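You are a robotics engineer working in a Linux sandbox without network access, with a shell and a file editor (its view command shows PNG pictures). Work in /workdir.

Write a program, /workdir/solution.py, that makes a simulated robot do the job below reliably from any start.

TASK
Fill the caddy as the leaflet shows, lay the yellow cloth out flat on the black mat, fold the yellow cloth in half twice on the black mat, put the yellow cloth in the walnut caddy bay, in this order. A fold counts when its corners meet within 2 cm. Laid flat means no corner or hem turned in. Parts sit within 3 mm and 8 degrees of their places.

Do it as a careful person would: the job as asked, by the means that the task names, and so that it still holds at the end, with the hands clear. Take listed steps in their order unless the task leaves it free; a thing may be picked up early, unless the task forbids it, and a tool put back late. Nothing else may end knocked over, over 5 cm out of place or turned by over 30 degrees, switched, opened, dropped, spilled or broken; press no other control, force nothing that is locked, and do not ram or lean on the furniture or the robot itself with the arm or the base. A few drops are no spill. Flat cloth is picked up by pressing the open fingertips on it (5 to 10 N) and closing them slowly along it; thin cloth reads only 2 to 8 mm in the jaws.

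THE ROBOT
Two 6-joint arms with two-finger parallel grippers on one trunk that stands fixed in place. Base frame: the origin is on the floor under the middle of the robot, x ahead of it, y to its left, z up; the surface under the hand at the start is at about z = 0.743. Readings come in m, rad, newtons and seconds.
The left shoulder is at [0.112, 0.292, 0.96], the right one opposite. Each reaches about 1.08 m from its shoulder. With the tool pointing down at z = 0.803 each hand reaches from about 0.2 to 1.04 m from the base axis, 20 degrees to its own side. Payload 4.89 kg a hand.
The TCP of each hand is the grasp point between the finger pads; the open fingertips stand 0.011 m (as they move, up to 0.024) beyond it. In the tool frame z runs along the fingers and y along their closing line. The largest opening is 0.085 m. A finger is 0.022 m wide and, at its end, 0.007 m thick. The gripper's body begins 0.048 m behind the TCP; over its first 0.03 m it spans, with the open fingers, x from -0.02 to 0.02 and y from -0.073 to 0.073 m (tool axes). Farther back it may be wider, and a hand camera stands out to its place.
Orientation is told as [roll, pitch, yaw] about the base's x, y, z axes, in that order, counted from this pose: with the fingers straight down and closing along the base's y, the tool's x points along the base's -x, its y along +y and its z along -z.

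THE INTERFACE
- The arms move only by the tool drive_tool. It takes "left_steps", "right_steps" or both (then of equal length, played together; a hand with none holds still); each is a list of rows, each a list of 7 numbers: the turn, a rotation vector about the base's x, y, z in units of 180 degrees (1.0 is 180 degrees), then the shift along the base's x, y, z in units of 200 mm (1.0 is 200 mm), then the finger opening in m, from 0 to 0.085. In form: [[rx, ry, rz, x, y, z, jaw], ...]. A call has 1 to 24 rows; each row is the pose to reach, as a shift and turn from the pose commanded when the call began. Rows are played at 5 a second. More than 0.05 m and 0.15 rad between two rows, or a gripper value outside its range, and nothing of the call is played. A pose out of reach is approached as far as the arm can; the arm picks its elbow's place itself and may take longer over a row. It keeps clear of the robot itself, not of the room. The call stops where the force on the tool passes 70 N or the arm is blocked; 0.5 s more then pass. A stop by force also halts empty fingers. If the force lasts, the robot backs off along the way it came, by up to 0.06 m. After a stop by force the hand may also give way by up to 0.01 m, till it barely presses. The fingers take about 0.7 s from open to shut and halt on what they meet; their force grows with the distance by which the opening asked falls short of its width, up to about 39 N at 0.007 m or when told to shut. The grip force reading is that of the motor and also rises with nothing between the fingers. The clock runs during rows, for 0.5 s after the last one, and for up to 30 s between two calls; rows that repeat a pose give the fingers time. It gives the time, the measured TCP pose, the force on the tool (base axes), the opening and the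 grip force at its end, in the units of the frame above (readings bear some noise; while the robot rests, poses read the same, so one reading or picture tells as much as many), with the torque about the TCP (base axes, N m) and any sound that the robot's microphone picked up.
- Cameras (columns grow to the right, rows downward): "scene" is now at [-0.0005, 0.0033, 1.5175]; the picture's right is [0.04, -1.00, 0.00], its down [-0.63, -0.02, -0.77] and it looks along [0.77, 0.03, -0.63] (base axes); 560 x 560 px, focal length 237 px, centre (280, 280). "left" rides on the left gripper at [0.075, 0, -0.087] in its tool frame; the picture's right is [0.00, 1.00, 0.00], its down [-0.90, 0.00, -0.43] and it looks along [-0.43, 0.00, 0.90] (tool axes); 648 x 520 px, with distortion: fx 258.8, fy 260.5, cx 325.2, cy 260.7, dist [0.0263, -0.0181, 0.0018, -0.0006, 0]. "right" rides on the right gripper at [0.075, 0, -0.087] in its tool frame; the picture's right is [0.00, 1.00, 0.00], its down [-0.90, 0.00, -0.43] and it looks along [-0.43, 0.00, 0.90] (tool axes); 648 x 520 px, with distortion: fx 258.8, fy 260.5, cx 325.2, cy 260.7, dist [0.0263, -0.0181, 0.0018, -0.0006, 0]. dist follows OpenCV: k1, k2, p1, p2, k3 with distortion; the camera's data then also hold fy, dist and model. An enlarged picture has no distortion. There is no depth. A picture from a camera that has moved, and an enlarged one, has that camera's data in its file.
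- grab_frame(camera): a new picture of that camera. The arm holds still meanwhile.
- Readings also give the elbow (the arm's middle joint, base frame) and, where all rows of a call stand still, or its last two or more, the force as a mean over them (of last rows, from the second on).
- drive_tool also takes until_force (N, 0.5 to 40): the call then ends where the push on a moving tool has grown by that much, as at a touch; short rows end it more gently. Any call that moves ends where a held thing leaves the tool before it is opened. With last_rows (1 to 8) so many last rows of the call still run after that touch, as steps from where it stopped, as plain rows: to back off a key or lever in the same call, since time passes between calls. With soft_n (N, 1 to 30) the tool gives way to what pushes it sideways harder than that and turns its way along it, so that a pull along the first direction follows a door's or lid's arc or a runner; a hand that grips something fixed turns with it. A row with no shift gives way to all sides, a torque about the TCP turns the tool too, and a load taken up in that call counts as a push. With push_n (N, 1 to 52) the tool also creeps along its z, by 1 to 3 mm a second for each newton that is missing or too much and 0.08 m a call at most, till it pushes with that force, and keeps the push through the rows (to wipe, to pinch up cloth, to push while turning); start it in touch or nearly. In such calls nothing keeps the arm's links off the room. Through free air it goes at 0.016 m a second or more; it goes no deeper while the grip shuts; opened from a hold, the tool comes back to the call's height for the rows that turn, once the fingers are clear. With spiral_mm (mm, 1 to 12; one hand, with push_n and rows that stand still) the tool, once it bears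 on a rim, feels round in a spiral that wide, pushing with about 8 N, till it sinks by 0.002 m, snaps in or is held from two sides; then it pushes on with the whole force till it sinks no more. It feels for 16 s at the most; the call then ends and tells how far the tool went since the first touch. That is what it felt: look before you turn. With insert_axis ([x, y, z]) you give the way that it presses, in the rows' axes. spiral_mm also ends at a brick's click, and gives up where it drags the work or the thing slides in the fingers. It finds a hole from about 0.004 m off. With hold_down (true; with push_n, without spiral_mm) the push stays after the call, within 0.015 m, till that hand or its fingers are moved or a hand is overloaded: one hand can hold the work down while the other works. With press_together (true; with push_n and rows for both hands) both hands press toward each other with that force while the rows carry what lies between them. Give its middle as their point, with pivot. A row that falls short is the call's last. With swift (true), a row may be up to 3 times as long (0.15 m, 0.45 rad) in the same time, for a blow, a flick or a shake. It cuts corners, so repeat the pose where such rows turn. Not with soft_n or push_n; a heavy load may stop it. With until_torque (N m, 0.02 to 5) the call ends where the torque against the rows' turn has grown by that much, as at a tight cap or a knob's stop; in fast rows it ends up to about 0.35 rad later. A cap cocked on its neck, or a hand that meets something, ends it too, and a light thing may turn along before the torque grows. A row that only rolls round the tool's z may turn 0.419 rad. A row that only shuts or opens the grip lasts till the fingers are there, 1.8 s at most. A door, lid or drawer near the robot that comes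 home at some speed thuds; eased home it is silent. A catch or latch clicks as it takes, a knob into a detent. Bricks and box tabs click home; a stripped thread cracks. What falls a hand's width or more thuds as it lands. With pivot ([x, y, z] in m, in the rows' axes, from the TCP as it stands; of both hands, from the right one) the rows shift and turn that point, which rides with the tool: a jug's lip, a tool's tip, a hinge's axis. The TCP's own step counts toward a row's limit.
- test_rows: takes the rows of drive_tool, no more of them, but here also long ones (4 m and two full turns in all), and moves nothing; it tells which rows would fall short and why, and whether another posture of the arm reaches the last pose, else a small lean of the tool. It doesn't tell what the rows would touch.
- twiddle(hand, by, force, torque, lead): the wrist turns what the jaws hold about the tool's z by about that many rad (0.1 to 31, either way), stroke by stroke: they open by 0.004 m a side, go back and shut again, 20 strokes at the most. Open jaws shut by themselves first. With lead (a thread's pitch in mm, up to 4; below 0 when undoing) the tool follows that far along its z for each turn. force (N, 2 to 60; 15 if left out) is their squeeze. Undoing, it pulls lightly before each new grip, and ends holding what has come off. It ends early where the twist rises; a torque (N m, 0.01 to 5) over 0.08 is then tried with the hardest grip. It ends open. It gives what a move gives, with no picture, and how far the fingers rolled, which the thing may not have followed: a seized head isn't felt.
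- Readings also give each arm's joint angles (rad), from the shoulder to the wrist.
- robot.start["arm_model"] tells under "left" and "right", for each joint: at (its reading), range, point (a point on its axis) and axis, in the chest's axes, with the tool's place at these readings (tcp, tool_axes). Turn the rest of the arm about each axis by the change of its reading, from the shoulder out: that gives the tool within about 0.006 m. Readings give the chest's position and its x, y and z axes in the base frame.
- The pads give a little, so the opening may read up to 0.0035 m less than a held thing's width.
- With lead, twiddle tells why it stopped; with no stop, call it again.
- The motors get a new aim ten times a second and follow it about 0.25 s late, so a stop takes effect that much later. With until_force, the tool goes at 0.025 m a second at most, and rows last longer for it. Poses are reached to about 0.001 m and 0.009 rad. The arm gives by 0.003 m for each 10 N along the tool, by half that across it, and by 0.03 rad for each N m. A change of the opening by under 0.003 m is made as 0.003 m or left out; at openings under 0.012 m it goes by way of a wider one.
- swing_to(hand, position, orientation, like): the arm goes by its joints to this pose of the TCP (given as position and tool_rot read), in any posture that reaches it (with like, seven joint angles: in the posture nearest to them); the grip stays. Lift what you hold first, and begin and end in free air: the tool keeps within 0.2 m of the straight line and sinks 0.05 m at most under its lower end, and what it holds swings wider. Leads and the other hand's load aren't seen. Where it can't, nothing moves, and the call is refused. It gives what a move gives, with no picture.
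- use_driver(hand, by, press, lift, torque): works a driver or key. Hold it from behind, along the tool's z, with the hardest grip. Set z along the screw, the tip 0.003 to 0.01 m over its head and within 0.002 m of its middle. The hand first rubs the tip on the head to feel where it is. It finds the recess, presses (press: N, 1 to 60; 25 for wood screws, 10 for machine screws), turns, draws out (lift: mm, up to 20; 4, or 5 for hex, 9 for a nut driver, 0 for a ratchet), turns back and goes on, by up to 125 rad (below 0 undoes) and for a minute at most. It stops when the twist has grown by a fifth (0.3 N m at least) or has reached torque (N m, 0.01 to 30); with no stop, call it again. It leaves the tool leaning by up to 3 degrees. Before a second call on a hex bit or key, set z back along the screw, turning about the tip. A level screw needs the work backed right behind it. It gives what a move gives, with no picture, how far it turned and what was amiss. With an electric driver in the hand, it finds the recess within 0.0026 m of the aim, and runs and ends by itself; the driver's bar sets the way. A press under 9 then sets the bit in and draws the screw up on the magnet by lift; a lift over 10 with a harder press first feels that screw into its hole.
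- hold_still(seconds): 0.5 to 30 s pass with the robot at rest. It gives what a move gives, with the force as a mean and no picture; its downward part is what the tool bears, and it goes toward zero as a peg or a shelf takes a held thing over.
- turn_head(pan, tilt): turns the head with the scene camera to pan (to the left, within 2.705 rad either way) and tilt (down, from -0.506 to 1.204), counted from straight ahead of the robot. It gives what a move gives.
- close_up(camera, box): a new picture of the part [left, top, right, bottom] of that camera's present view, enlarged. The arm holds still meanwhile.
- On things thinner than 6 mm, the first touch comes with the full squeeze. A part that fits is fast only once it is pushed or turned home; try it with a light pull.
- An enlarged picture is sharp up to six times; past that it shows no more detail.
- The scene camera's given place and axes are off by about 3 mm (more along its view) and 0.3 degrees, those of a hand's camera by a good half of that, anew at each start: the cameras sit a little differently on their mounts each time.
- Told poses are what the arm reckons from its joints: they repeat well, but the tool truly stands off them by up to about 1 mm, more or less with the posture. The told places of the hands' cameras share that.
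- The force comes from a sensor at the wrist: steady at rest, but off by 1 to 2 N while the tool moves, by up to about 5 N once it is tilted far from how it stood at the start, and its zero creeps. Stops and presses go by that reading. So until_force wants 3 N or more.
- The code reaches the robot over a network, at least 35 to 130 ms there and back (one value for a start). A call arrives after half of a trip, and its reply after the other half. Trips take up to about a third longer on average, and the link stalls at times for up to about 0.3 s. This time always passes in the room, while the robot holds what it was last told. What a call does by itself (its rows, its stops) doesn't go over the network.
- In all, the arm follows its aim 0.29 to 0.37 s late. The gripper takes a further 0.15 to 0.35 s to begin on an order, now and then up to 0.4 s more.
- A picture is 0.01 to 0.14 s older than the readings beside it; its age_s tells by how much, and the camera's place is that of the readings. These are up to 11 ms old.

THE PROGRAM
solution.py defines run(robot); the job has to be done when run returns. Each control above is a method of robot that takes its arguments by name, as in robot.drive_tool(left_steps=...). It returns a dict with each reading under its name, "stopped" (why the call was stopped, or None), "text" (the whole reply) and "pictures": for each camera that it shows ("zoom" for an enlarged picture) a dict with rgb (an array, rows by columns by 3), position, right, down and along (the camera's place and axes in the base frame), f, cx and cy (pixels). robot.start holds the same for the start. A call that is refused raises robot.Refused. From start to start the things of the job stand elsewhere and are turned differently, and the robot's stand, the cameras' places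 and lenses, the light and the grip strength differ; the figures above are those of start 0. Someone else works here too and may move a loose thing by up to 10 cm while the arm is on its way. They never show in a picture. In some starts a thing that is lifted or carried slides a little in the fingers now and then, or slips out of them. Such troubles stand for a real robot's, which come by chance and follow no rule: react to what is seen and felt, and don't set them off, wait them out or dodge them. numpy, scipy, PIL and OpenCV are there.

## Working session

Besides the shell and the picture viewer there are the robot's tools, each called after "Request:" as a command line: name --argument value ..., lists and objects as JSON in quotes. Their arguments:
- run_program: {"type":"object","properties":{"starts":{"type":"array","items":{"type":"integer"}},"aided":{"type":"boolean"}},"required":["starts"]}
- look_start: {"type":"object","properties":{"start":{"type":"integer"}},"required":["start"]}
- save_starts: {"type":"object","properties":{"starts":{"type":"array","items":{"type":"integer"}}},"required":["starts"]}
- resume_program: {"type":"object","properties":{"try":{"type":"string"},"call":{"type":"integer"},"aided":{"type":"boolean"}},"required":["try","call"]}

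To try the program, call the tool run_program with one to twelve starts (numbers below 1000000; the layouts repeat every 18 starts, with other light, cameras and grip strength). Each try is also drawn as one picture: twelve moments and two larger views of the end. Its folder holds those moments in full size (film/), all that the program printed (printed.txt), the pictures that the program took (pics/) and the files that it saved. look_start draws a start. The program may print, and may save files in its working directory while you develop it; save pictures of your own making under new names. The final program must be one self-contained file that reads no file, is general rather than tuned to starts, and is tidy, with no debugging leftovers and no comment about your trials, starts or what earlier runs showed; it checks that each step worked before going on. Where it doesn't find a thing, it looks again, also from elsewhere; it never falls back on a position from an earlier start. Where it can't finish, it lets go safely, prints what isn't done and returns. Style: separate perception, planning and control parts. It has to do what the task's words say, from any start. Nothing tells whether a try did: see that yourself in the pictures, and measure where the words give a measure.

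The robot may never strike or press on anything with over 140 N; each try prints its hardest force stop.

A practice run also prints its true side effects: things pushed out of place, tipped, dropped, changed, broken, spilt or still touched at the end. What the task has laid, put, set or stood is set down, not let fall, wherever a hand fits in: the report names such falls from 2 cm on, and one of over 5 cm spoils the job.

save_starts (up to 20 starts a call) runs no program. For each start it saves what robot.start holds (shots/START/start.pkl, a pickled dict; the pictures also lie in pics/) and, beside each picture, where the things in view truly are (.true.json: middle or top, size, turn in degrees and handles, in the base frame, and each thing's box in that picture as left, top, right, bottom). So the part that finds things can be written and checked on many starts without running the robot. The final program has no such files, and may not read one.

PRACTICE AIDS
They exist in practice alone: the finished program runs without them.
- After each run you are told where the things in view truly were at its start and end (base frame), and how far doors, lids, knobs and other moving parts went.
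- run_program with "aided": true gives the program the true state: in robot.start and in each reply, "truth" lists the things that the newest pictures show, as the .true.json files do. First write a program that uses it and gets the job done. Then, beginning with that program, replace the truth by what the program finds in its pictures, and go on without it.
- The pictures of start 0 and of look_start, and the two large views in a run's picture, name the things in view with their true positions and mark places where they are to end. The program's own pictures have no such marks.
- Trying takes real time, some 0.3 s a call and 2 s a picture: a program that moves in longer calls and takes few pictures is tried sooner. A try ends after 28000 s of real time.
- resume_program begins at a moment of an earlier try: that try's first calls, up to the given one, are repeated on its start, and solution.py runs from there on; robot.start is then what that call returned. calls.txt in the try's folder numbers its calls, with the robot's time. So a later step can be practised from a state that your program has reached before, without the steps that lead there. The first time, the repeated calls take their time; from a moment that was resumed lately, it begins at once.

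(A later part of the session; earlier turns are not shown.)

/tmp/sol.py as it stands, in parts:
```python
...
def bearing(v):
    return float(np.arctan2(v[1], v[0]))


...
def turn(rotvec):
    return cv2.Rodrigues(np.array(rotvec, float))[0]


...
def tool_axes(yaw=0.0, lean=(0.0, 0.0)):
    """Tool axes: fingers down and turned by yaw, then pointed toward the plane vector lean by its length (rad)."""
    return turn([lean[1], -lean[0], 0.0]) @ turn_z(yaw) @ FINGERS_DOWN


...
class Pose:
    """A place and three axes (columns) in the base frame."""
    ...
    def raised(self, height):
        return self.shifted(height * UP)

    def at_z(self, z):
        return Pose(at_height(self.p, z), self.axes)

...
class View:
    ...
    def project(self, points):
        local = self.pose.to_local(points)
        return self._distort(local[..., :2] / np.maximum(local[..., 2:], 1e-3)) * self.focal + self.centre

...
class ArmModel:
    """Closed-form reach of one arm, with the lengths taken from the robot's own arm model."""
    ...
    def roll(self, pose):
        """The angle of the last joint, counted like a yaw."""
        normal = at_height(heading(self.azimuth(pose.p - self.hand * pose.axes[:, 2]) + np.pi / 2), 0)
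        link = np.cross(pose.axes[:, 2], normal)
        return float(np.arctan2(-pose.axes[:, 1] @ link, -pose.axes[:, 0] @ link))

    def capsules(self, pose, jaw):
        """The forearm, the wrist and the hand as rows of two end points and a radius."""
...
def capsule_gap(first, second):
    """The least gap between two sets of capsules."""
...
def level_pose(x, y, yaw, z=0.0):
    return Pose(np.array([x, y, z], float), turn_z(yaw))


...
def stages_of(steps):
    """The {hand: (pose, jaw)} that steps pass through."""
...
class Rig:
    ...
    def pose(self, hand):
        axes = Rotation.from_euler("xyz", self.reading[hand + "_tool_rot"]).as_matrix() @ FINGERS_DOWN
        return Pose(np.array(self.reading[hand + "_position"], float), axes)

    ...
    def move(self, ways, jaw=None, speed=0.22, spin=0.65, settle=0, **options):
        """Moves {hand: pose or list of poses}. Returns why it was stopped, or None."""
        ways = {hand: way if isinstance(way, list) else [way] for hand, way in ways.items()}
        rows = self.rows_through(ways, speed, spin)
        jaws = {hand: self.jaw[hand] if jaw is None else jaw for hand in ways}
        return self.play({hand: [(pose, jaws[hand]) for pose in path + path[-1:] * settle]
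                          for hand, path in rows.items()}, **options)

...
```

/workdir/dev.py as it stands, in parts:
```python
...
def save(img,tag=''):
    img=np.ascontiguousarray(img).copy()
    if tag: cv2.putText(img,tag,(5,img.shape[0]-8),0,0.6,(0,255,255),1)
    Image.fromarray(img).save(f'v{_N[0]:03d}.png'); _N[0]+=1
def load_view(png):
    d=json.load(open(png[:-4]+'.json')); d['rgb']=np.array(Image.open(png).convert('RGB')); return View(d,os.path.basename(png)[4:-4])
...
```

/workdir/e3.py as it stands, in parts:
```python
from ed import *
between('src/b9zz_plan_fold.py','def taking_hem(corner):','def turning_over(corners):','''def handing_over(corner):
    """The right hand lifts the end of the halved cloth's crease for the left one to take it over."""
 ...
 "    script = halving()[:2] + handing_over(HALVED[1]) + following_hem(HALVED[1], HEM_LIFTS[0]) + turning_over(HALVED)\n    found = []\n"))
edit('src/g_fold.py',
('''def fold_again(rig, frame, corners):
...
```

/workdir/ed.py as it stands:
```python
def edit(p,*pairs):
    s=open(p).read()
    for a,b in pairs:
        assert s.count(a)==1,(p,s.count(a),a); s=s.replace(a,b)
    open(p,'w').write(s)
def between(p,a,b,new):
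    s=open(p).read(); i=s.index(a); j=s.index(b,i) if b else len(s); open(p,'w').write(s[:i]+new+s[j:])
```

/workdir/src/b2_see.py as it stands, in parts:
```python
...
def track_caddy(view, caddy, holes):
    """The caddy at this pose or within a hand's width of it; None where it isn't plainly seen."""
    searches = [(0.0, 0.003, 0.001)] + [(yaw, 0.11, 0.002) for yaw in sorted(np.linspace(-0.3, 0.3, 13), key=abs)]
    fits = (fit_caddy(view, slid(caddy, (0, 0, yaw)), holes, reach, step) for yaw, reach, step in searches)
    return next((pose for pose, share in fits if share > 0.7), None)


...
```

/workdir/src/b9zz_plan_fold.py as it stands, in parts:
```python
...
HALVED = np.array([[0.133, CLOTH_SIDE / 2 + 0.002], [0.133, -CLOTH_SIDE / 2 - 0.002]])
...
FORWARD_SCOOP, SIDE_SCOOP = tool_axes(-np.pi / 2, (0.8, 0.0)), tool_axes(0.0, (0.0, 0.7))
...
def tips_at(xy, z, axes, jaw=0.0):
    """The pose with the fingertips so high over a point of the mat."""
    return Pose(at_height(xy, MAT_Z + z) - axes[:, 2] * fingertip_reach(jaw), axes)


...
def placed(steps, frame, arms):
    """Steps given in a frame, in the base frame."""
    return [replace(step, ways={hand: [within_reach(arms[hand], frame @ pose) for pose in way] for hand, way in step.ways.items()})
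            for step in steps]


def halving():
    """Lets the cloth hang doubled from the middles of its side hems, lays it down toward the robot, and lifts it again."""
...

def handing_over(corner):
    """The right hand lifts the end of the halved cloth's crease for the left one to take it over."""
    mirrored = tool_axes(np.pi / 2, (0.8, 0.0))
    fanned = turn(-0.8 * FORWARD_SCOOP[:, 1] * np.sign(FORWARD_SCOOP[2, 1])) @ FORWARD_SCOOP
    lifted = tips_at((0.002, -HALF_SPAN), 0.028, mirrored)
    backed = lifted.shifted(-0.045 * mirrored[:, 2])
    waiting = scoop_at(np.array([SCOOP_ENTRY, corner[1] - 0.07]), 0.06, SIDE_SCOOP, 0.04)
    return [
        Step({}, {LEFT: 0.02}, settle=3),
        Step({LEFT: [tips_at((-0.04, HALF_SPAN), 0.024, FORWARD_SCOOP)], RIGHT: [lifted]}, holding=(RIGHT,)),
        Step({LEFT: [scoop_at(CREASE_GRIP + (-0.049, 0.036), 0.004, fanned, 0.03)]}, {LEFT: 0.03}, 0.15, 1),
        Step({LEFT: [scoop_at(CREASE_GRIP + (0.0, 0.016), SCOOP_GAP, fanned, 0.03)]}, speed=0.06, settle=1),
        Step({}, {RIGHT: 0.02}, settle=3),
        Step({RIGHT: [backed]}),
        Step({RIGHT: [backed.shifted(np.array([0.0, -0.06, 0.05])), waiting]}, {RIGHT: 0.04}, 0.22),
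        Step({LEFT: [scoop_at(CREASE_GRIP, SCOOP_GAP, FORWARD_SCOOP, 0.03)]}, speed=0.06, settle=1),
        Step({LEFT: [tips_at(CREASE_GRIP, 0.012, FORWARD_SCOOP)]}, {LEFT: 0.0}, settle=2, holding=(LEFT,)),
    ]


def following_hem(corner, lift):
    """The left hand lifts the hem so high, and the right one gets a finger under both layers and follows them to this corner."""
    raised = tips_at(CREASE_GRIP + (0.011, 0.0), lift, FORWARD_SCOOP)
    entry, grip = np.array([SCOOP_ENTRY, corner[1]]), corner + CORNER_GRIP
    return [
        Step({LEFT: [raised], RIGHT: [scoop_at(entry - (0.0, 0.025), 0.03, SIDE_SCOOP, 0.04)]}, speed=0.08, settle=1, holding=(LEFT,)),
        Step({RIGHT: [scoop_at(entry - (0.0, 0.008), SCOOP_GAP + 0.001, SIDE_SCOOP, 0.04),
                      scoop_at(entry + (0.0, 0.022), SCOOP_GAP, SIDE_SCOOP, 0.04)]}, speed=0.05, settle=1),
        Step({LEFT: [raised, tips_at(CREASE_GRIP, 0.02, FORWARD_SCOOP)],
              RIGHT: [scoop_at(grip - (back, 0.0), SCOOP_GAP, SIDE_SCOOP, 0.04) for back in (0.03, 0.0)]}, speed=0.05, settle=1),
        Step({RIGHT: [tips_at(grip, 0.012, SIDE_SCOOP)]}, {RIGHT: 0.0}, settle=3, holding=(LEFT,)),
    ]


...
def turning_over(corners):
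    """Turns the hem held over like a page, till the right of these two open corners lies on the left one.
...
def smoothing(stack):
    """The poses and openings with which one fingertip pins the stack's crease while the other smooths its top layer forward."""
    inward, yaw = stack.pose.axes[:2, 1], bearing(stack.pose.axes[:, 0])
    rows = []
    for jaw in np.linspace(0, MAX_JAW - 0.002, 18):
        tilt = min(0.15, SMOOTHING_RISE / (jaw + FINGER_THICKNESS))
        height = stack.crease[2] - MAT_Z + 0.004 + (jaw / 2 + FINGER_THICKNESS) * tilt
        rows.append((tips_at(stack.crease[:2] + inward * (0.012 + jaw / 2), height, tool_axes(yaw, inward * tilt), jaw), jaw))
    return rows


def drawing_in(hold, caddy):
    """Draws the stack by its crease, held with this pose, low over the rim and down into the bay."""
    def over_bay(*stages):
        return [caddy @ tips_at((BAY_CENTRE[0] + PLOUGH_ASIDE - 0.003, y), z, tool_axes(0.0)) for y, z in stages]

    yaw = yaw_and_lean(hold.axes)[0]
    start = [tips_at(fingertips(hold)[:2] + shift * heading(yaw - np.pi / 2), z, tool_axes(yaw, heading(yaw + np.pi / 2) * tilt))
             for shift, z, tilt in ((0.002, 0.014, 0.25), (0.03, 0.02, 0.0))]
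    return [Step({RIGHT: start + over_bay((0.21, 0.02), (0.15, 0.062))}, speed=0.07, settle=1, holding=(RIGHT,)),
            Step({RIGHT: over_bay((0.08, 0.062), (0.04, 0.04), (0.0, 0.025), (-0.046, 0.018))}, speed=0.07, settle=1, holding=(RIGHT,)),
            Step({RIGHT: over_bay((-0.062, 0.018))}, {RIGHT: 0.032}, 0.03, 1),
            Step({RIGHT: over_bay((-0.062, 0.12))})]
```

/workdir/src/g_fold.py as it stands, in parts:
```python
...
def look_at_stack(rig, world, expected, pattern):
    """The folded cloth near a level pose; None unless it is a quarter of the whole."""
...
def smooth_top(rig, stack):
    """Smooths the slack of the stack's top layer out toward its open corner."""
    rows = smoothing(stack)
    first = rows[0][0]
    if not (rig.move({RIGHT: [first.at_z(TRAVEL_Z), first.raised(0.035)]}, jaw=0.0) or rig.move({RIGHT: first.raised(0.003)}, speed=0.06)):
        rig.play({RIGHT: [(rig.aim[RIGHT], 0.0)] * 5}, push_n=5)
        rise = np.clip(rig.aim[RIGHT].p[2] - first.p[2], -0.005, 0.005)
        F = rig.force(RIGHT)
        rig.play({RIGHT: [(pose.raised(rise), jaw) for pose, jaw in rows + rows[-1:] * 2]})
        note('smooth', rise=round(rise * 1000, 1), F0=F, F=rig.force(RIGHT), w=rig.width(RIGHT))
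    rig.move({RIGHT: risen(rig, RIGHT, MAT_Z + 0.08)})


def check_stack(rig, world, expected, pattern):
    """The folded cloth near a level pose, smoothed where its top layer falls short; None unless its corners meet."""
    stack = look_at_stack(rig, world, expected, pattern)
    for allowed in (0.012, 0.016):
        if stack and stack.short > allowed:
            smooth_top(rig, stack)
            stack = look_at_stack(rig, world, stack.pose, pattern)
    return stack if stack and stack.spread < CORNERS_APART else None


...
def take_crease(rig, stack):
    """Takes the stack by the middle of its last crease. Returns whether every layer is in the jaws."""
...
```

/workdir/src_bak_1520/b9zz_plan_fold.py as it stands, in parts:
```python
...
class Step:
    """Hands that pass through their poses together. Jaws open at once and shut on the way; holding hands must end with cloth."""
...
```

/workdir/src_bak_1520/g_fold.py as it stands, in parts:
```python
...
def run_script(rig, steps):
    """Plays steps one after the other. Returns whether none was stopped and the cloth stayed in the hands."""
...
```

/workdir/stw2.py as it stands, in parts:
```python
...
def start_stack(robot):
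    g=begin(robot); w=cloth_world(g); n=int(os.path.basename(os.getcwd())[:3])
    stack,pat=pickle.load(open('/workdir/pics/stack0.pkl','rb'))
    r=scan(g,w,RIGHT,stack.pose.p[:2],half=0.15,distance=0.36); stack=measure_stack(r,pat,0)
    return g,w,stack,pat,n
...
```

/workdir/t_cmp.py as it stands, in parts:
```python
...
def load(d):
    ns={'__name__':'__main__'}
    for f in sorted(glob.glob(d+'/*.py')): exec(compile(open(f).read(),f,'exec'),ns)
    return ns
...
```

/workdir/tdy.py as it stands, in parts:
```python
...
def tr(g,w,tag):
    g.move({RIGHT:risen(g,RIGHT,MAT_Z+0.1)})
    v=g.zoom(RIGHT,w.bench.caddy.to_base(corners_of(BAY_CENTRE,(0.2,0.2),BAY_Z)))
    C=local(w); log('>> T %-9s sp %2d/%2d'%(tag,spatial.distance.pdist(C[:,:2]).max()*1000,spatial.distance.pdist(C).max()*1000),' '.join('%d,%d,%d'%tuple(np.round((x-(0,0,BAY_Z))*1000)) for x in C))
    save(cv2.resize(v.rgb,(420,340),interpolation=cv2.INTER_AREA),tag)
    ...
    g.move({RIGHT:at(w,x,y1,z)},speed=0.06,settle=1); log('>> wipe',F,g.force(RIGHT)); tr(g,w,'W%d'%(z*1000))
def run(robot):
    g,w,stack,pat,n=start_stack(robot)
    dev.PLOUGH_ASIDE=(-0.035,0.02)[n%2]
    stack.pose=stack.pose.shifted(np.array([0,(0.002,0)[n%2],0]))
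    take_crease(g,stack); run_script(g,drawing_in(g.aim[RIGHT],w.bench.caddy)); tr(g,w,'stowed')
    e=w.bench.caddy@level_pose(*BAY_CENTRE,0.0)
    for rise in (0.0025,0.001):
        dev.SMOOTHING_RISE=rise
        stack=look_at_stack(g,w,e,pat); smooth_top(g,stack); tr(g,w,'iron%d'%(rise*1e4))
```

View /tmp/m.png

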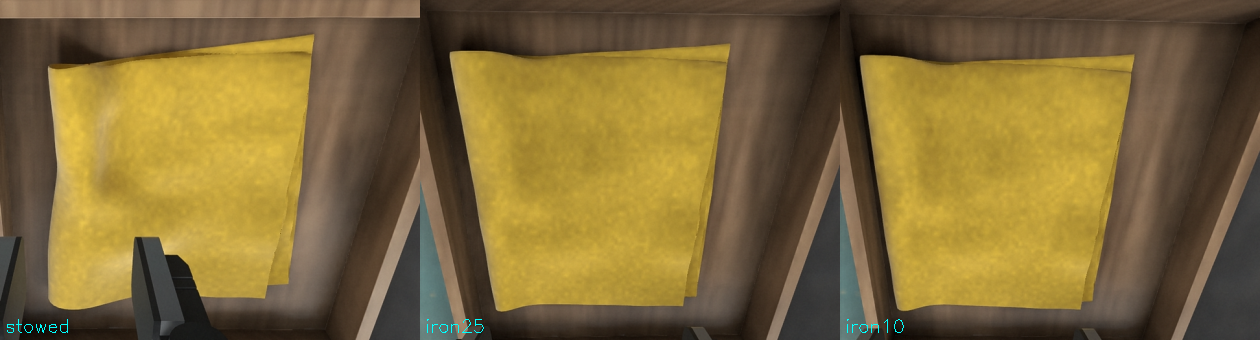

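```bash
cd /workdir; python3 - <<'E'
from ed import *
edit('src/b9zz_plan_fold.py',('inward * (0.012 + jaw / 2)','inward * (0.012 + 0.58 * jaw)'),
('(-0.046, 0.018))}','(-0.042, 0.018))}'),('over_bay((-0.062, 0.018))','over_bay((-0.058, 0.018))'),('over_bay((-0.062, 0.12))','over_bay((-0.058, 0.12))'),
('''def drawing_in(''','''def brushing(stack):
    """The shut fingertips graze the loop of the stack's crease, and so roll its top layer forward by what it falls short."""
    inward, axes = stack.pose.axes[:2, 1], tool_axes(bearing(stack.pose.axes[:, 0]))
    start, end = (tips_at(stack.crease[:2] + inward * (0.018 + way), stack.crease[2] - MAT_Z + 0.008, axes) for way in (0.0, stack.short))
    return [Step({RIGHT: [start.at_z(TRAVEL_Z), start.raised(0.03)]}),
            Step({RIGHT: [start, start, end]}, speed=0.04, settle=1),
            Step({RIGHT: [end.raised(0.07)]})]


def drawing_in('''))
edit('src/g_fold.py',('''    if not (rig.move({RIGHT: [first.at_z(TRAVEL_Z), first.raised(0.035)]}, jaw=0.0) or rig.move({RIGHT: first.raised(0.003)}, speed=0.06)):
''','''    if not (rig.move({RIGHT: [first.at_z(TRAVEL_Z), first.raised(0.035)]}, jaw=0.0) or rig.move({RIGHT: first.raised(0.003)}, until_force=8)):
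'''),
('''def check_stack(''','''def brush_top(rig, stack):
    rig.jaw[RIGHT] = 0.0
    run_script(rig, brushing(stack))


def check_stack('''))
s=open('tdy.py').read()
s=s[:s.index('def run(robot)')]+'''def run(robot):
    g,w,stack,pat,n=start_stack(robot)
    take_crease(g,stack); run_script(g,drawing_in(g.aim[RIGHT],w.bench.caddy)); tr(g,w,'stowed')
    e=w.bench.caddy@level_pose(*BAY_CENTRE,0.0)
    for f in (smooth_top,brush_top,brush_top):
        stack=look_at_stack(g,w,e,pat); stack.short=0.016; f(g,stack); tr(g,w,f.__name__)
'''
open('tdy.py','w').write(s)
E
python3 -c "import tdy"; for d in runs/090_*; do grep -h ">> [0-9]* \(stroke\|flat\|hem\|pair\|kite\)" $d/log.txt | sed -E "s/>> [0-9]+ //; s/ \[\] / /; s/'//g; s/\{gaps: //; s/\{cost.*//; s/\}.*//; s/, /,/g" | awk '$2>0.9{printf "%s%s%s ",substr($1,1,2),$2,$3} $2<=0.9{printf ". "} END{print ""}'; done
```

```text
. . . . . . . . . st0.96[22,22,22,2] st0.96[23,23,19,14] st0.98[2,19,19,12] st1.0[9,9,9,9] fl1.02[5,5,3,3] . . . . . . . . . . . . . st0.95[8,22,22,23] he0.94 . st1.0[14,3,17,17] he0.99 . st1.0[7,7,9,9] fl1.0[5,7,7,7] . . . . . . . . . he0.91 
. . . . . . . . . . . . . st0.97[6,6,8,22] he0.95 . st1.0[8,13,17,8] st1.01[8,3,3,8] fl1.03[4,2,3,3] . . . . . . . . . . st1.0[8,14,14,8] fl1.02[8,7,7,4] . . . . . . st0.91[17,33,19,17] he0.92 . st1.01[6,12,12,4] fl1.02[4,4,4,4] 
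. . . . . . . . st0.99[13,10,4,13] he1.0 . fl1.0[4,2,5,5] . . . . . . . . . . . st0.95[5,5,12,31] st0.99[5,4,6,6] fl1.0[4,7,5,4] . . . . . . . . . . . . . . . 
. . . . . . . . . . . . . . . . . . . st0.93[33,19,33,33] . . . . . . st1.01[9,11,9,3] he1.02 st0.93[10,28,48,48] st1.01[9,13,13,2] st1.02[9,9,5,2] fl1.03[3,7,7,2] . . . . . st0.97[9,9,16,22] he0.97 

. . . . . . . . . st0.91[14,35,16,15] . . st0.99[6,6,3,6] st1.0[8,8,4,4] fl1.02[1,2,4,5] . . . . . . . . . st0.92[9,22,23,23] st0.98[9,4,22,22] he0.91 . st0.98[14,14,7,7] st1.0[5,5,8,8] fl1.0[6,6,5,6] . . . . . . . st0.93[5,20,20,8] st0.97[6,9,11,8] fl1.0[3,7,7,7] . . . . . 
. . . . . . . . st0.95[22,10,10,22] he0.95 . st0.94[12,29,29,12] st0.99[11,9,3,11] st1.01[3,5,2,3] fl1.01[5,4,3,4] 
. . . . . . . . st0.99[15,11,6,15] he1.01 . fl1.02[7,7,4,4] . . . . . . st0.95[5,28,18,5] he0.93 . st0.92[22,22,4,28] he0.93 . st1.0[11,8,8,11] st1.01[4,9,9,3] fl1.01[6,6,4,2] . . . . . . . st1.0[5,13,13,5] fl1.01[4,3,4,4] . . . . . . . . 
. . . . . st0.98[20,12,12,20] st1.0[7,11,11,4] fl1.0[7,7,2,4] . . . . . . . . . . . he0.91 . . . . . . st0.96[31,31,39,39] he0.96 . st0.97[5,19,4,4] st0.97[10,16,5,4] he0.95 . st1.0[9,9,3,9] he0.95 . st1.02[10,10,5,5] fl1.02[7,7,7,2] . . . . . st0.99[7,20,20,9] st0.99[7,16,16,9] he0.99 . st1.0[18,18,9,3] st1.01[10,10,4,5] he1.01 . st1.01[6,19,19,5] he1.01 
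. . . . . st0.99[21,9,9,21] fl1.03[7,4,4,7] . . . . . . . st0.94[34,6,13,34] st0.95[20,6,24,24] st1.01[12,5,6,12] he0.96 . st0.99[14,3,15,15] st1.02[13,1,4,13] fl1.01[6,3,6,6] 
. . . . . . . . . . st0.99[8,19,22,3] st0.98[11,14,14,2] fl1.0[7,7,3,4] 
. . . . . . . st0.95[6,29,14,6] st0.96[5,19,18,6] he0.94 . st1.0[13,13,4,4] fl1.01[7,3,3,2] . . . . . . . st0.99[6,1,20,15] he1.0 . fl1.02[4,2,4,4] . . . . . fl1.0[7,7,5,4] . . . . . . 
```

Request:
resume_program --try "074_start0" --call 195 --aided true

```text
start 0: the program ran to its end; ended at 524 s after 46 calls; force stops 0; side effects: none; picture: runs/097_start0/film.png
truly, at the start (base frame, m): table oil bottle middle [0.774, 0.377, 0.784], turned -178.0 degrees; wood soap bottle middle [0.806, 0.225, 0.78], turned -103.0 degrees; touch up pen middle [0.813, 0.435, 0.792], turned -90.0 degrees; cork block middle [0.894, 0.285, 0.763], turned 140.0 degrees; wax tin middle [0.736, 0.256, 0.758], turned 47.0 degrees; wax applicator middle [0.879, 0.463, 0.765], turned 92.0 degrees; filler stick middle [0.839, 0.501, 0.766], turned -176.0 degrees; filler stick middle [0.669, 0.337, 0.766], turned -126.0 degrees; filler stick middle [0.958, 0.379, 0.766], turned -73.0 degrees; yellow cloth middle [0.576, 0.372, 0.762], its own corners [[0.529, 0.411, 0.741], [0.563, 0.317, 0.741], [0.535, 0.358, 0.789], [0.609, 0.491, 0.741]], 20% lying open; black mat top [0.662, 0.015, 0.743], turned -90.0 degrees; walnut caddy bay top [0.601, -0.305, 0.746], turned -90.0 degrees; pen holder middle [0.747, 0.435, 0.752], turned -90.0 degrees; walnut caddy middle [0.657, -0.305, 0.757], turned -90.0 degrees
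truly, at the end (base frame, m): table oil bottle middle [0.774, 0.377, 0.784], turned -178.0 degrees; wood soap bottle middle [0.806, 0.225, 0.78], turned -103.0 degrees; touch up pen middle [0.813, 0.435, 0.792], turned -90.0 degrees; cork block middle [0.894, 0.285, 0.763], turned 140.0 degrees; wax tin middle [0.736, 0.256, 0.758], turned 47.0 degrees; wax applicator middle [0.879, 0.463, 0.765], turned 92.0 degrees; filler stick middle [0.839, 0.501, 0.766], turned -176.0 degrees; filler stick middle [0.669, 0.337, 0.766], turned -126.0 degrees; yellow cloth middle [0.6, -0.309, 0.749], its own corners [[0.669, -0.24, 0.753], [0.668, -0.239, 0.752], [0.667, -0.24, 0.751], [0.672, -0.238, 0.747]], 25% lying open; black mat top [0.662, 0.015, 0.743], turned -90.0 degrees; walnut caddy bay top [0.601, -0.305, 0.746], turned -90.0 degrees; walnut caddy middle [0.657, -0.305, 0.757], turned -90.0 degrees; pen holder middle [0.747, 0.435, 0.752], turned -90.0 degrees
```

```bash
cd /workdir; for d in $(ls -d runs/* | tail -1); do echo $d; grep -h ">>" $d/log.txt | grep -v match | cut -c1-160; done
```

```text
runs/097_start0
>> stack {'top': [78.0, 69.0], 'tips': [[75.0, 68.0], [69.0, 75.0]], 'true': [[74.0, 69.0], [70.0, 74.0], [68.0, 72.0], [72.0, 74.0]]}
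>> plough {'w': 0.0057, 'rise': 0.011}
>> T stowed    sp  5/ 6 13,64,7 11,65,6 10,65,5 15,66,1
>> stack {'top': [76.0, 68.0], 'tips': [[74.0, 65.0], [73.0, 67.0]], 'true': [[73.0, 67.0], [71.0, 68.0], [70.0, 68.0], [75.0, 69.0]]}
>> 0 folded 0.24 [] {'stack': (array([149., 148.]), np.float64(0.94), 0.003, 0.003)} spread 5: 7,-256,10 5,-255,9 4,-255,8 9,-254,4 @ 17
>> smooth {'rise': np.float64(-1.2), 'F0': array([-0.1, -0.5,  5.3]), 'F': array([ 0.9, -1.4,  3.2]), 'w': 0.084}
>> T smooth_top sp  5/ 7 12,66,7 11,67,6 10,66,5 15,68,1
>> stack {'top': [76.0, 71.0], 'tips': [[74.0, 69.0], [72.0, 72.0]], 'true': [[72.0, 71.0], [71.0, 72.0], [70.0, 71.0], [75.0, 73.0]]}
>> 1 folded 0.25 [] {'stack': (array([149., 150.]), np.float64(0.98), 0.004, 0.003)} spread 5: 6,-254,10 5,-253,9 4,-254,8 9,-252,4 @ 28
>> T brush_top sp  5/ 7 12,66,7 11,67,6 10,66,5 15,68,1
>> stack {'top': [76.0, 71.0], 'tips': [[75.0, 69.0], [72.0, 72.0]], 'true': [[72.0, 71.0], [71.0, 72.0], [70.0, 71.0], [75.0, 73.0]]}
>> 2 folded 0.25 [] {'stack': (array([148., 150.]), np.float64(0.99), 0.006, 0.003)} spread 5: 6,-254,10 5,-253,9 4,-254,8 9,-252,4 @ 37
>> T brush_top sp  5/ 7 12,66,7 11,67,6 10,66,5 15,68,1
```

```bash
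cd /workdir; cat > t_low.py <<'E'
from dev import *
st=pickle.load(open('shots/0/start.pkl','rb')); arms={h:ArmModel(st['arm_model'][h],np.array(st['chest position'])) for h in HANDS}
script = halving()[:2] + handing_over(HALVED[1]) + following_hem(HALVED[1], HEM_LIFTS[0]) + turning_over(HALVED)
for mx,my,sx in ((.512,-.035,-0.025),(.512,-.035,0.0),(.662,.015,-.12),(.812,.015,-.158)):
    fr=level_pose(mx+sx,my+0.028,0); S=stages_of(placed(script,fr,arms)); o=[]
    for h in HANDS:
        best=[]
        for i,s in enumerate(S):
            c=arms[h].capsules(*s[h])[:6]; low=np.minimum(c[:,2],c[:,5])-c[:,6]-TABLE_Z; k=low.argmin(); best.append((round(low[k]*1000),i,int(k),c[k,:6].round(2).tolist()))
        print(mx,sx,h,sorted(best)[:2])
E
python3 t_low.py; grep -h -i "lean\|outside\|blocked" runs/090_start224/log.txt | cut -c1-420 | head -5; grep -h ">> frame" runs/090_start2{24,33}/log.txt runs/080_start{188,197}/log.txt
```

```text
0.512 -0.025 left [(13, 7, 3, [0.32, 0.12, 0.8, 0.37, 0.09, 0.9]), (13, 8, 3, [0.32, 0.12, 0.8, 0.37, 0.09, 0.9])]
0.512 -0.025 right [(61, 4, 4, [0.28, -0.14, 0.96, 0.4, -0.14, 0.85]), (66, 18, 4, [0.61, -0.32, 0.97, 0.61, -0.22, 0.85])]
0.512 0.0 left [(13, 7, 3, [0.34, 0.11, 0.8, 0.39, 0.09, 0.9]), (13, 8, 3, [0.34, 0.11, 0.8, 0.39, 0.09, 0.9])]
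0.512 0.0 right [(61, 4, 4, [0.31, -0.14, 0.96, 0.42, -0.14, 0.85]), (66, 18, 4, [0.63, -0.32, 0.97, 0.63, -0.22, 0.85])]
0.662 -0.12 left [(14, 7, 5, [0.54, 0.09, 0.78, 0.5, 0.08, 0.82]), (14, 8, 5, [0.54, 0.09, 0.78, 0.5, 0.08, 0.82])]
0.662 -0.12 right [(61, 4, 4, [0.34, -0.09, 0.96, 0.45, -0.09, 0.85]), (66, 18, 4, [0.66, -0.27, 0.97, 0.66, -0.17, 0.85])]
0.812 -0.158 left [(14, 7, 5, [0.65, 0.09, 0.78, 0.61, 0.08, 0.82]), (14, 8, 5, [0.65, 0.09, 0.78, 0.61, 0.08, 0.82])]
0.812 -0.158 right [(61, 4, 4, [0.45, -0.09, 0.96, 0.57, -0.09, 0.85]), (66, 18, 4, [0.77, -0.27, 0.97, 0.77, -0.17, 0.85])]
#547 drive_tool real 7.0 t=1106.0 {} | left n=8 [0.4389, -0.0664, 0.7765] [0.974, -0.522, -2.197] w=0.03 g=0.0 F=[-2.3, -2.2, -3.4] EXTRA {'the left forearm leant on something, up to 4 N': ''}
#548 drive_tool real 4.1 t=1107.5 {} | left n=6 [0.4614, -0.0766, 0.7768] [0.976, -0.522, -2.199] w=0.03 g=0.1 F=[-1.4, -3.9, -3.4] STOP stopped in row 5 (left hand): the arm was blocked (forearm on something outside); the comm EXTRA {'the left forearm leant on something, up to 52 N': '', 'hardest press of base, trunk or arm so far': '37 N', 'stops so far': 1, 'stopped in row 5 (left hand)': 'the arm was blocked (for
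>> script {'step': 3, 'stopped': 'stopped in row 5 (left hand): the arm was blocked (forearm on something outside); the commanded pose is now the measured one', 'w': [0.03, 0.002]}
#1003 drive_tool real 6.2 t=2161.8 {} | left n=6 [0.4871, -0.0871, 0.7766] [0.975, -0.522, -2.208] w=0.03 g=0.1 F=[-2.0, -3.1, -2.8] EXTRA {'the left forearm leant on something, up to 24 N': '', 'hardest press of base, trunk or arm so far': '37 N', 'stops so far': 1}
#1004 drive_tool real 6.4 t=2163.8 {} | right n=3 [0.4699, -0.1403, 0.7863] [-0.796, 0.005, 1.571] w=0.02 g=0.0 F=[1.0, 0.7, 0.1] EXTRA {'the left forearm leant on something, up to 9 N': '', 'hardest press of base, trunk or arm so far': '37 N', 'stops so far': 1}
>> frame {'at': array([-0.025,  0.028])}
>> frame {'at': array([-0.025,  0.028])}
>> frame {'at': array([-0.025,  0.028])}
>> frame {'at': array([-0.025,  0.028])}
>> frame {'at': array([-0.025,  0.028])}
>> frame {'at': array([-0.025,  0.028])}
>> frame {'at': array([-0.0249,  0.0281])}
>> frame {'at': array([-0.025,  0.028])}
```

```bash
cd /workdir; cat >> t_low.py <<'E'
print()
for p,r in (([0.4389, -0.0664, 0.7765],[0.974, -0.522, -2.197]),([0.4614, -0.0766, 0.7768],[0.976, -0.522, -2.199]),([0.4871, -0.0871, 0.7766],[0.975, -0.522, -2.208])):
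    P=Pose(np.array(p),Rotation.from_euler("xyz", r).as_matrix() @ FINGERS_DOWN); print(P.axes[:,2], arms[LEFT].roll(P)); print(arms[LEFT].capsules(P,0.03)[:6].round(3))
fr=level_pose(.512-.025,-.007,0); S=stages_of(placed(script,fr,arms))
for i,s in enumerate(S[:16]): c=arms[LEFT].capsules(*s[LEFT]); print(i,s[LEFT][0].p.round(3),c[2,:6].round(3),round(float(min(c[:4,2].min(),c[:4,5].min())),3))
E
python3 t_low.py | tail -41; grep -n "^#54[3-8] " runs/090_start224/log.txt | cut -c1-200; grep -h "^#.*0.97.*-0.52" runs/090_start233/log.txt runs/090_start224/log.txt | cut -c1-160
```

```text
0.662 -0.12 right [(61, 4, 4, [0.34, -0.09, 0.96, 0.45, -0.09, 0.85]), (66, 18, 4, [0.66, -0.27, 0.97, 0.66, -0.17, 0.85])]
0.812 -0.158 left [(14, 7, 5, [0.65, 0.09, 0.78, 0.61, 0.08, 0.82]), (14, 8, 5, [0.65, 0.09, 0.78, 0.61, 0.08, 0.82])]
0.812 -0.158 right [(61, 4, 4, [0.45, -0.09, 0.96, 0.57, -0.09, 0.85]), (66, 18, 4, [0.77, -0.27, 0.97, 0.77, -0.17, 0.85])]

[ 0.506  -0.7118 -0.4872] -1.1684259466299987
[[0.359 0.237 1.2   0.281 0.109 1.2   0.062]
 [0.359 0.237 1.2   0.342 0.247 0.809 0.043]
 [0.35  0.26  0.809 0.272 0.133 0.809 0.044]
 [0.266 0.137 0.796 0.316 0.106 0.894 0.044]
 [0.306 0.12  0.904 0.388 0.005 0.825 0.044]
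 [0.43  0.063 0.784 0.393 0.054 0.82  0.031]]
[ 0.5059 -0.7128 -0.4857] -1.1732699706503509
[[ 0.36   0.24   1.201  0.283  0.111  1.201  0.062]
 [ 0.36   0.24   1.201  0.364  0.238  0.809  0.043]
 [ 0.371  0.25   0.809  0.295  0.123  0.809  0.044]
 [ 0.288  0.127  0.796  0.339  0.096  0.894  0.044]
 [ 0.329  0.11   0.904  0.411 -0.005  0.825  0.044]
 [ 0.453  0.053  0.784  0.416  0.044  0.82   0.031]]
[ 0.4988 -0.7173 -0.4864] -1.1864589672701802
[[ 0.363  0.244  1.2    0.288  0.114  1.2    0.062]
 [ 0.363  0.244  1.2    0.389  0.229  0.809  0.043]
 [ 0.396  0.242  0.809  0.321  0.113  0.809  0.044]
 [ 0.314  0.117  0.796  0.366  0.087  0.894  0.044]
 [ 0.356  0.101  0.904  0.437 -0.015  0.825  0.044]
 [ 0.48   0.042  0.784  0.443  0.034  0.82   0.031]]
0 [0.712 0.126 0.937] [0.649 0.295 1.179 0.615 0.15  1.179] 1.179
1 [0.695 0.126 0.907] [0.611 0.295 1.138 0.574 0.151 1.138] 1.136
2 [0.61  0.126 0.871] [0.492 0.298 1.074 0.447 0.156 1.074] 1.069
3 [0.535 0.126 0.823] [0.386 0.298 0.98  0.328 0.161 0.98 ] 0.973
4 [0.47  0.126 0.776] [0.307 0.293 0.878 0.232 0.164 0.878] 0.868
5 [0.43  0.126 0.784] [0.276 0.293 0.887 0.193 0.169 0.887] 0.877
6 [ 0.441 -0.068  0.78 ] [0.353 0.26  0.812 0.275 0.133 0.812] 0.799
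7 [ 0.49  -0.088  0.778] [0.398 0.241 0.81  0.324 0.112 0.81 ] 0.797
8 [ 0.49  -0.088  0.778] [0.398 0.241 0.81  0.324 0.112 0.81 ] 0.797
9 [ 0.49  -0.088  0.778] [0.398 0.241 0.81  0.324 0.112 0.81 ] 0.797
10 [ 0.49  -0.088  0.778] [0.398 0.241 0.81  0.324 0.112 0.81 ] 0.797
11 [ 0.485 -0.12   0.777] [ 0.377  0.038  0.892  0.259 -0.054  0.892] 0.884
12 [ 0.474 -0.12   0.772] [ 0.368  0.037  0.887  0.249 -0.053  0.887] 0.879
13 [ 0.485 -0.12   0.81 ] [ 0.377  0.038  0.925  0.259 -0.054  0.925] 0.917
14 [ 0.485 -0.12   0.81 ] [ 0.377  0.038  0.925  0.259 -0.054  0.925] 0.917
15 [ 0.485 -0.12   0.81 ] [ 0.377  0.038  0.925  0.259 -0.054  0.925] 0.917
705:#543 drive_tool real 21.8 t=1099.2 {} | left n=18 [0.4688, 0.1272, 0.7725] [0.803, 0.006, -1.573] w=0.002 g=26.2 F=[0.7, -0.1, -1.4] | right n=18 [0.4687, -0.1406, 0.7766] [-0.799, 0.002, 1.571] w
706:#544 close_up real 1.2 t=None {'camera': 'scene', 'box': [236, 247, 345, 356]}
710:#545 drive_tool real 8.3 t=1102.2 {} | left n=3 [0.4688, 0.1273, 0.7724] [0.803, -0.002, -1.573] w=0.02 g=0.0 F=[0.1, -0.1, -1.8]
711:#546 drive_tool real 4.9 t=1103.6 {} | left n=3 [0.4288, 0.1273, 0.7807] [0.803, -0.003, -1.573] w=0.02 g=0.1 F=[0.8, -0.4, -1.6] | right n=3 [0.471, -0.1404, 0.7883] [-0.797, 0.002, 1.571] w=0.00
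712:#547 drive_tool real 7.0 t=1106.0 {} | left n=8 [0.4389, -0.0664, 0.7765] [0.974, -0.522, -2.197] w=0.03 g=0.0 F=[-2.3, -2.2, -3.4] EXTRA {'the left forearm leant on something, up to 4 N': ''}
713:#548 drive_tool real 4.1 t=1107.5 {} | left n=6 [0.4614, -0.0766, 0.7768] [0.976, -0.522, -2.199] w=0.03 g=0.1 F=[-1.4, -3.9, -3.4] STOP stopped in row 5 (left hand): the arm was blocked (forearm 
#547 drive_tool real 7.0 t=1106.0 {} | left n=8 [0.4389, -0.0664, 0.7765] [0.974, -0.522, -2.197] w=0.03 g=0.0 F=[-2.3, -2.2, -3.4] EXTRA {'the left forearm lea
#548 drive_tool real 4.1 t=1107.5 {} | left n=6 [0.4614, -0.0766, 0.7768] [0.976, -0.522, -2.199] w=0.03 g=0.1 F=[-1.4, -3.9, -3.4] STOP stopped in row 5 (left 
#549 drive_tool real 5.0 t=1109.7 {} | left n=3 [0.4613, -0.0765, 0.7769] [0.976, -0.522, -2.199] w=0.03 g=0.0 F=[-1.6, -4.3, -3.1] | right n=3 [0.4711, -0.1405
#550 drive_tool real 1.0 t=1111.2 {} | left n=4 [0.4435, -0.0513, 0.8336] [0.976, -0.522, -2.199] w=0.03 g=0.1 F=[-1.3, -4.0, -3.1] | right n=4 [0.4455, -0.1408
#1002 drive_tool real 6.7 t=2159.8 {} | left n=8 [0.4379, -0.0666, 0.7782] [0.975, -0.522, -2.208] w=0.03 g=0.0 F=[-1.9, -2.1, -2.6] EXTRA {'hardest press of ba
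#1003 drive_tool real 6.2 t=2161.8 {} | left n=6 [0.4871, -0.0871, 0.7766] [0.975, -0.522, -2.208] w=0.03 g=0.1 F=[-2.0, -3.1, -2.8] EXTRA {'the left forearm le
```

```bash
cd /workdir; python3 - <<'E'
import json,glob
for n in range(18):
    f=glob.glob(f'shots/{n}/pics/*scene.true.json') or glob.glob(f'shots/{n}/*scene*.true.json')
    T=json.load(open(f[0])); T=T if isinstance(T,list) else T.get('things',T)
    g=lambda nm:[t for t in T if t['name']==nm]
    h=g('pen holder'); m=g('black mat')
    print(n,[ (t.get('centre'),t.get('yaw')) for t in h],[t.get('top') or t.get('centre') for t in m])
E
cat > t_low.py <<'E'
from dev import *
import dev,inspect
st=pickle.load(open('shots/0/start.pkl','rb')); arms={h:ArmModel(st['arm_model'][h],np.array(st['chest position'])) for h in HANDS}
src=open('src/b9zz_plan_fold.py').read(); i=src.index('def handing_over'); j=src.index('def following_hem')
for fan in (0.8,0.7,0.6,0.5):
  exec(src[i:j].replace('turn(-0.8 *','turn(-%s *'%fan),dev.__dict__)
  for mx,my,sx in ((.512,-.035,-0.025),(.662,.065,-.12),(.662,-.035,-.12),(.812,.015,-.158)):
    fr=level_pose(mx+sx,my+0.028,0); S=stages_of(placed(halving()[:2]+dev.handing_over(HALVED[1]),fr,arms))[4:]
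    print(fan,mx,my,'wrist z',min(arms[LEFT].capsules(*s[LEFT])[1,5] for s in S).round(3),'gap',round(1000*min(capsule_gap(*(arms[h].capsules(*s[h]) for h in HANDS)) for s in S),1))
E
python3 t_low.py
```

```text
0 [([0.747, 0.435, 0.752], -90.0)] [[0.662, 0.015, 0.743]]
1 [([0.869, 0.402, 0.752], -85.0)] [[0.762, -0.035, 0.743]]
2 [([0.795, 0.44, 0.752], -92.0)] [[0.712, 0.015, 0.743]]
3 [([0.769, 0.415, 0.752], -99.0)] [[0.662, 0.015, 0.743]]
4 [([0.834, 0.459, 0.752], -95.0)] [[0.762, 0.065, 0.743]]
5 [([0.747, 0.385, 0.752], -90.0)] [[0.662, -0.035, 0.743]]
6 [] [[0.712, -0.035, 0.743]]
7 [([0.813, 0.374, 0.752], -95.0)] [[0.712, -0.035, 0.743]]
8 [([0.607, 0.341, 0.752], -78.0)] [[0.512, -0.035, 0.743]]
9 [([0.951, 0.439, 0.752], -85.0)] [[0.812, 0.015, 0.743]]
10 [] [[0.812, 0.015, 0.743]]
11 [] [[0.762, 0.015, 0.743]]
12 [([0.786, 0.379, 0.752], -91.0)] [[0.712, -0.035, 0.743]]
13 [([0.747, 0.485, 0.752], -90.0)] [[0.662, 0.065, 0.743]]
14 [([0.772, 0.43, 0.752], -60.0)] [[0.712, -0.035, 0.743]]
15 [([0.784, 0.423, 0.752], -84.0)] [[0.712, -0.035, 0.743]]
16 [([0.72, 0.478, 0.752], -88.0)] [[0.662, 0.065, 0.743]]
17 [([0.585, 0.4, 0.752], -89.0)] [[0.512, -0.035, 0.743]]
0.8 0.512 -0.035 wrist z 0.81 gap 11.5
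0.8 0.662 0.065 wrist z 0.814 gap 11.5
0.8 0.662 -0.035 wrist z 0.81 gap 11.5
0.8 0.812 0.015 wrist z 0.813 gap 11.5
0.7 0.512 -0.035 wrist z 0.824 gap -1.4
0.7 0.662 0.065 wrist z 0.827 gap -1.4
0.7 0.662 -0.035 wrist z 0.824 gap -1.4
0.7 0.812 0.015 wrist z 0.826 gap -1.4
0.6 0.512 -0.035 wrist z 0.836 gap -14.3
0.6 0.662 0.065 wrist z 0.838 gap -14.3
0.6 0.662 -0.035 wrist z 0.836 gap -14.3
0.6 0.812 0.015 wrist z 0.838 gap -14.3
0.5 0.512 -0.035 wrist z 0.848 gap -26.5
0.5 0.662 0.065 wrist z 0.848 gap -26.5
0.5 0.662 -0.035 wrist z 0.848 gap -26.5
0.5 0.812 0.015 wrist z 0.848 gap -26.5
```

```bash
cd /workdir; ls runs/090_start224/film | head -3; python3 - <<'E'
from PIL import Image, ImageDraw
from dev import *
fs=sorted(glob.glob('runs/090_start224/pics/*scene*.png'))+sorted(glob.glob('shots/8/pics/*scene.png'))
m=Image.new('RGB',(1120,560))
f=sorted(glob.glob('shots/8/pics/*scene.png'))[0]; v=load_view(f); a=Image.open(f).convert('RGB'); d=ImageDraw.Draw(a)
for p in ([0.342,0.247,0.74],[0.389,0.229,0.74],[0.288,0.127,0.74]):
    q=v.project(np.array(p)); d.ellipse([q[0]-3,q[1]-3,q[0]+3,q[1]+3],fill='red')
m.paste(a,(0,0)); b=Image.open(sorted(glob.glob('runs/090_start224/film/*'))[5]).convert('RGB'); b.thumbnail((560,560)); m.paste(b,(560,0)); m.save('/tmp/m.png')
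E
```

```text
00_0s.png
01_48s.png
02_115s.png
```

View /tmp/m.png

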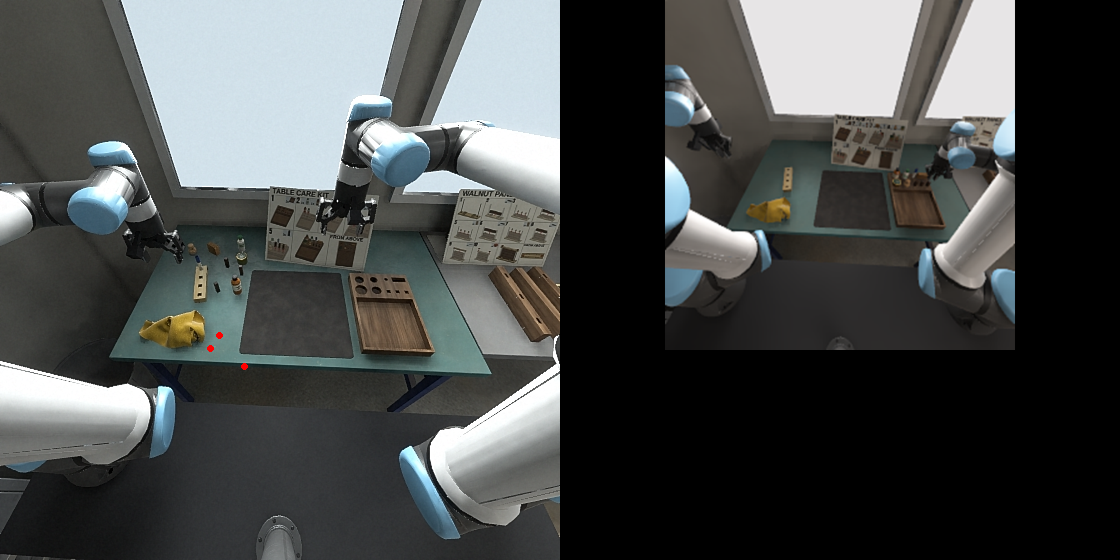

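```bash
cd /workdir; cat > t_low.py <<'E'
from dev import *
import dev,inspect
st=pickle.load(open('shots/0/start.pkl','rb')); arms={h:ArmModel(st['arm_model'][h],np.array(st['chest position'])) for h in HANDS}
src=open('src/b9zz_plan_fold.py').read(); i=src.index('def handing_over'); j=src.index('def following_hem')
for fan,lean in ((0.8,0.8),(0.77,0.8),(0.8,0.75),(0.78,0.76),(0.77,0.77),(0.8,0.72)):
  exec(src[i:j].replace('    fanned = turn(-0.8 * FORWARD_SCOOP[:, 1] * np.sign(FORWARD_SCOOP[2, 1])) @ FORWARD_SCOOP','    F=tool_axes(-np.pi/2,(%s,0)); fanned = turn(-%s * F[:, 1] * np.sign(F[2, 1])) @ F'%(lean,fan)),dev.__dict__)
  o=[]
  for mx,my,sx in ((.512,-.035,-0.025),(.662,-.035,-.12)):
    fr=level_pose(mx+sx,my+0.028,0); S=stages_of(placed(halving()[:2]+dev.handing_over(HALVED[1]),fr,arms))[4:]
    o+=[min(arms[LEFT].capsules(*s[LEFT])[1,5] for s in S).round(4),round(1000*min(capsule_gap(*(arms[h].capsules(*s[h]) for h in HANDS)) for s in S),1)]
  print(fan,lean,*o)
E
python3 t_low.py
python3 - <<'E'
from ed import *
edit('src/b2_see.py',
('''    searches = [(0.0, 0.003, 0.001)] + [(yaw, 0.11, 0.002) for yaw in sorted(np.linspace(-0.3, 0.3, 13), key=abs)]''',
'''    searches = [(0.0, 0.003, 0.001)] + [(yaw, 0.15, 0.002) for yaw in sorted(np.linspace(-0.55, 0.55, 23), key=abs)]'''))
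E
python3 - <<'E'
from dev import *
k,truth=pickle.load(open('runs/090_start223/n039_survey.pkl','rb'))
print([(t['centre'],t['yaw']) for t in truth if t['name']=='walnut caddy'],k['bench'].caddy.p,[s.kind.name for s in k['seated']])
holes=list(HOLES[len(k['seated']):]); t=time.time()
s=track_caddy(k['views'][1],k['bench'].caddy,holes); print(s and (s.p,np.degrees(bearing(s.axes[:,0]))),time.time()-t)
E
grep -n "def fit_caddy" -A22 src/b2_see.py; grep -h ">>" runs/090_start223/log.txt | cut -c1-170 | grep -B14 -A3 "39 survey" | head -30
```

```text
0.8 0.8 0.8098 11.5 0.8105 11.5
0.77 0.8 0.814 7.6 0.8147 7.6
0.8 0.75 0.8177 12.8 0.8185 12.8
0.78 0.76 0.8191 9.9 0.8199 9.9
0.77 0.77 0.819 8.3 0.8197 8.3
0.8 0.72 0.8224 13.9 0.8232 13.9
[([0.749, -0.484, 0.757], -66.0)] [ 0.7057 -0.355   0.    ] ['oil bottle', 'soap bottle', 'cork block', 'pen', 'applicator', 'wax tin']
(array([ 0.749 , -0.4842,  0.    ]), np.float64(23.88407237001377)) 11.71860933303833
239:def fit_caddy(view, caddy, holes, reach=0.0075, step=0.001):
240-    """The caddy near this pose, by the rims of its bay and of these empty holes, and the share of them that is seen."""
241-    points, normals = caddy_outline(holes)
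242-    shift = best_slide([(view, caddy.to_base(points), normals @ caddy.axes.T)], reach, step)
243-    poses, _, shares = adjust([(view, "caddy", points, normals)], {"caddy": caddy.shifted(shift)}, {}, (0.003, 0.0015, 0.001))
244-    return poses["caddy"], shares[0]
245-
246-
247-def track_caddy(view, caddy, holes):
248-    """The caddy at this pose or within a hand's width of it; None where it isn't plainly seen."""
249-    searches = [(0.0, 0.003, 0.001)] + [(yaw, 0.15, 0.002) for yaw in sorted(np.linspace(-0.55, 0.55, 23), key=abs)]
250-    fits = (fit_caddy(view, slid(caddy, (0, 0, yaw)), holes, reach, step) for yaw, reach, step in searches)
251-    return next((pose for pose, share in fits if share > 0.7), None)
252-
253-
254-def silhouette(view, pose, pieces, grow=0):
255-    """The picture mask of convex pieces at a pose."""
256-    mask = np.zeros(view.rgb.shape[:2], np.uint8)
257-    for piece in pieces:
258-        hull = cv2.convexHull(np.clip(view.project(pose.to_base(piece)), -4000, 4000).astype(np.float32))
259-        cv2.fillConvexPoly(mask, np.round(hull * 8).astype(np.int32), 1, shift=3)
260-    return cv2.dilate(mask, np.ones((2 * grow + 1,) * 2, np.uint8)) if grow else mask
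261-
>> 31 close wax tin up [ 0.6825 -0.0645  0.761 ] 2431 1.96 0.75 true-est [-0.5 -0.5  0. ] tilt 0 yaw -91.0 (est 0)
>> 32 carried wax tin {'hand': 'right', 'stopped': None} w 0.0451 true-est [-0.1  0.7  0. ] tilt 0 yaw -91.0 (est 0) 
>> inhand {'share': 0.7861348390579224, 'd': array([-0.6808,  0.4253,  1.3823]), 'tilt': np.float64(0.1788217814421412), 'slid': False}
>> caddy {'shift': array([-1.0706,  0.5531,  0.    ]), 'share': np.float64(0.91)}
>> touch {'rest': array([-0.066 ,  0.4707,  0.2983])}
>> 33 put wax tin {'hand': 'right'} w 0.054 true-est [0.3 0.1 0. ] tilt 0 yaw -92.0 (est -1) goal true-est [0.3 0.6 0. ] tilt 0 yaw -92.0 (est -1)
>> plan {'name': 'filler stick', 'plan': ('left', False, np.float64(0.07), 0.029)}
>> 34 close filler stick up [0.8884 0.2781 0.766 ] 700 1.55 0.73 true-est [-0.4 -0.1  0. ] tilt 0 yaw -31.0 (est 59)
>> 35 carried filler stick {'hand': 'left', 'stopped': None} w 0.0129 true-est [-0.5 -0.2  0.1] tilt 0 yaw -31.0 (est 60) 
>> inhand {'share': 0.7142857313156128, 'd': array([-2.1121,  0.3308,  2.7628]), 'tilt': np.float64(1.6008212991719701), 'slid': False}
>> 36 put filler stick {'hand': 'left'} w 0.0207 true-est [-0.7  0.5  0. ] tilt 0 yaw -31.0 (est 60) goal true-est [-0.2  0.6  0. ] tilt 0 yaw -31.0 (est 60)
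>> plan {'name': 'filler stick', 'plan': ('right', True, np.float64(0.13), 0.029)}
>> 37 close filler stick up [ 0.6821 -0.065   0.769 ] 700 1.55 0.88 true-est [-0.1  1.   0. ] tilt 0 yaw -31.0 (est 59)
>> 38 carried filler stick {'hand': 'right', 'stopped': 'stopped in row 15 (right hand): the held thing left the tool; the commanded pose is now the measured one'} w 0.00
>> 39 survey pen holder up [0.8134 0.3744 0.752 ] 8952 2.49 0.78 no truth
>> 39 survey filler stick up [1.014  0.2412 0.766 ] 527 1.73 0.83 true-est [-0.  -0.2  0. ] tilt 0 yaw 129.0 (est 40)
>> 39 survey filler stick up [0.6785 0.3692 0.766 ] 414 1.61 0.82 true-est [-0.5 -1.2  0. ] tilt 0 yaw 109.0 (est 19)
>> 39 survey filler stick TUMBLED [ 0.6048 -0.5248  0.7655] 1041 2.41 0.35 true-est [141.2 243.8 -19.5] tilt 90 yaw -27.0 (est 47)
>> plan {'name': 'filler stick', 'plan': ('left', False, np.float64(0.11), 0.029)}
>> 40 close filler stick up [0.6784 0.3682 0.766 ] 414 1.61 0.71 true-est [-0.4 -0.2  0. ] tilt 0 yaw 109.0 (est 19)
>> 41 carried filler stick {'hand': 'left', 'stopped': None} w 0.0129 true-est [-0.1 -0.7 -1.3] tilt 1 yaw 119.0 (est 30) 
```

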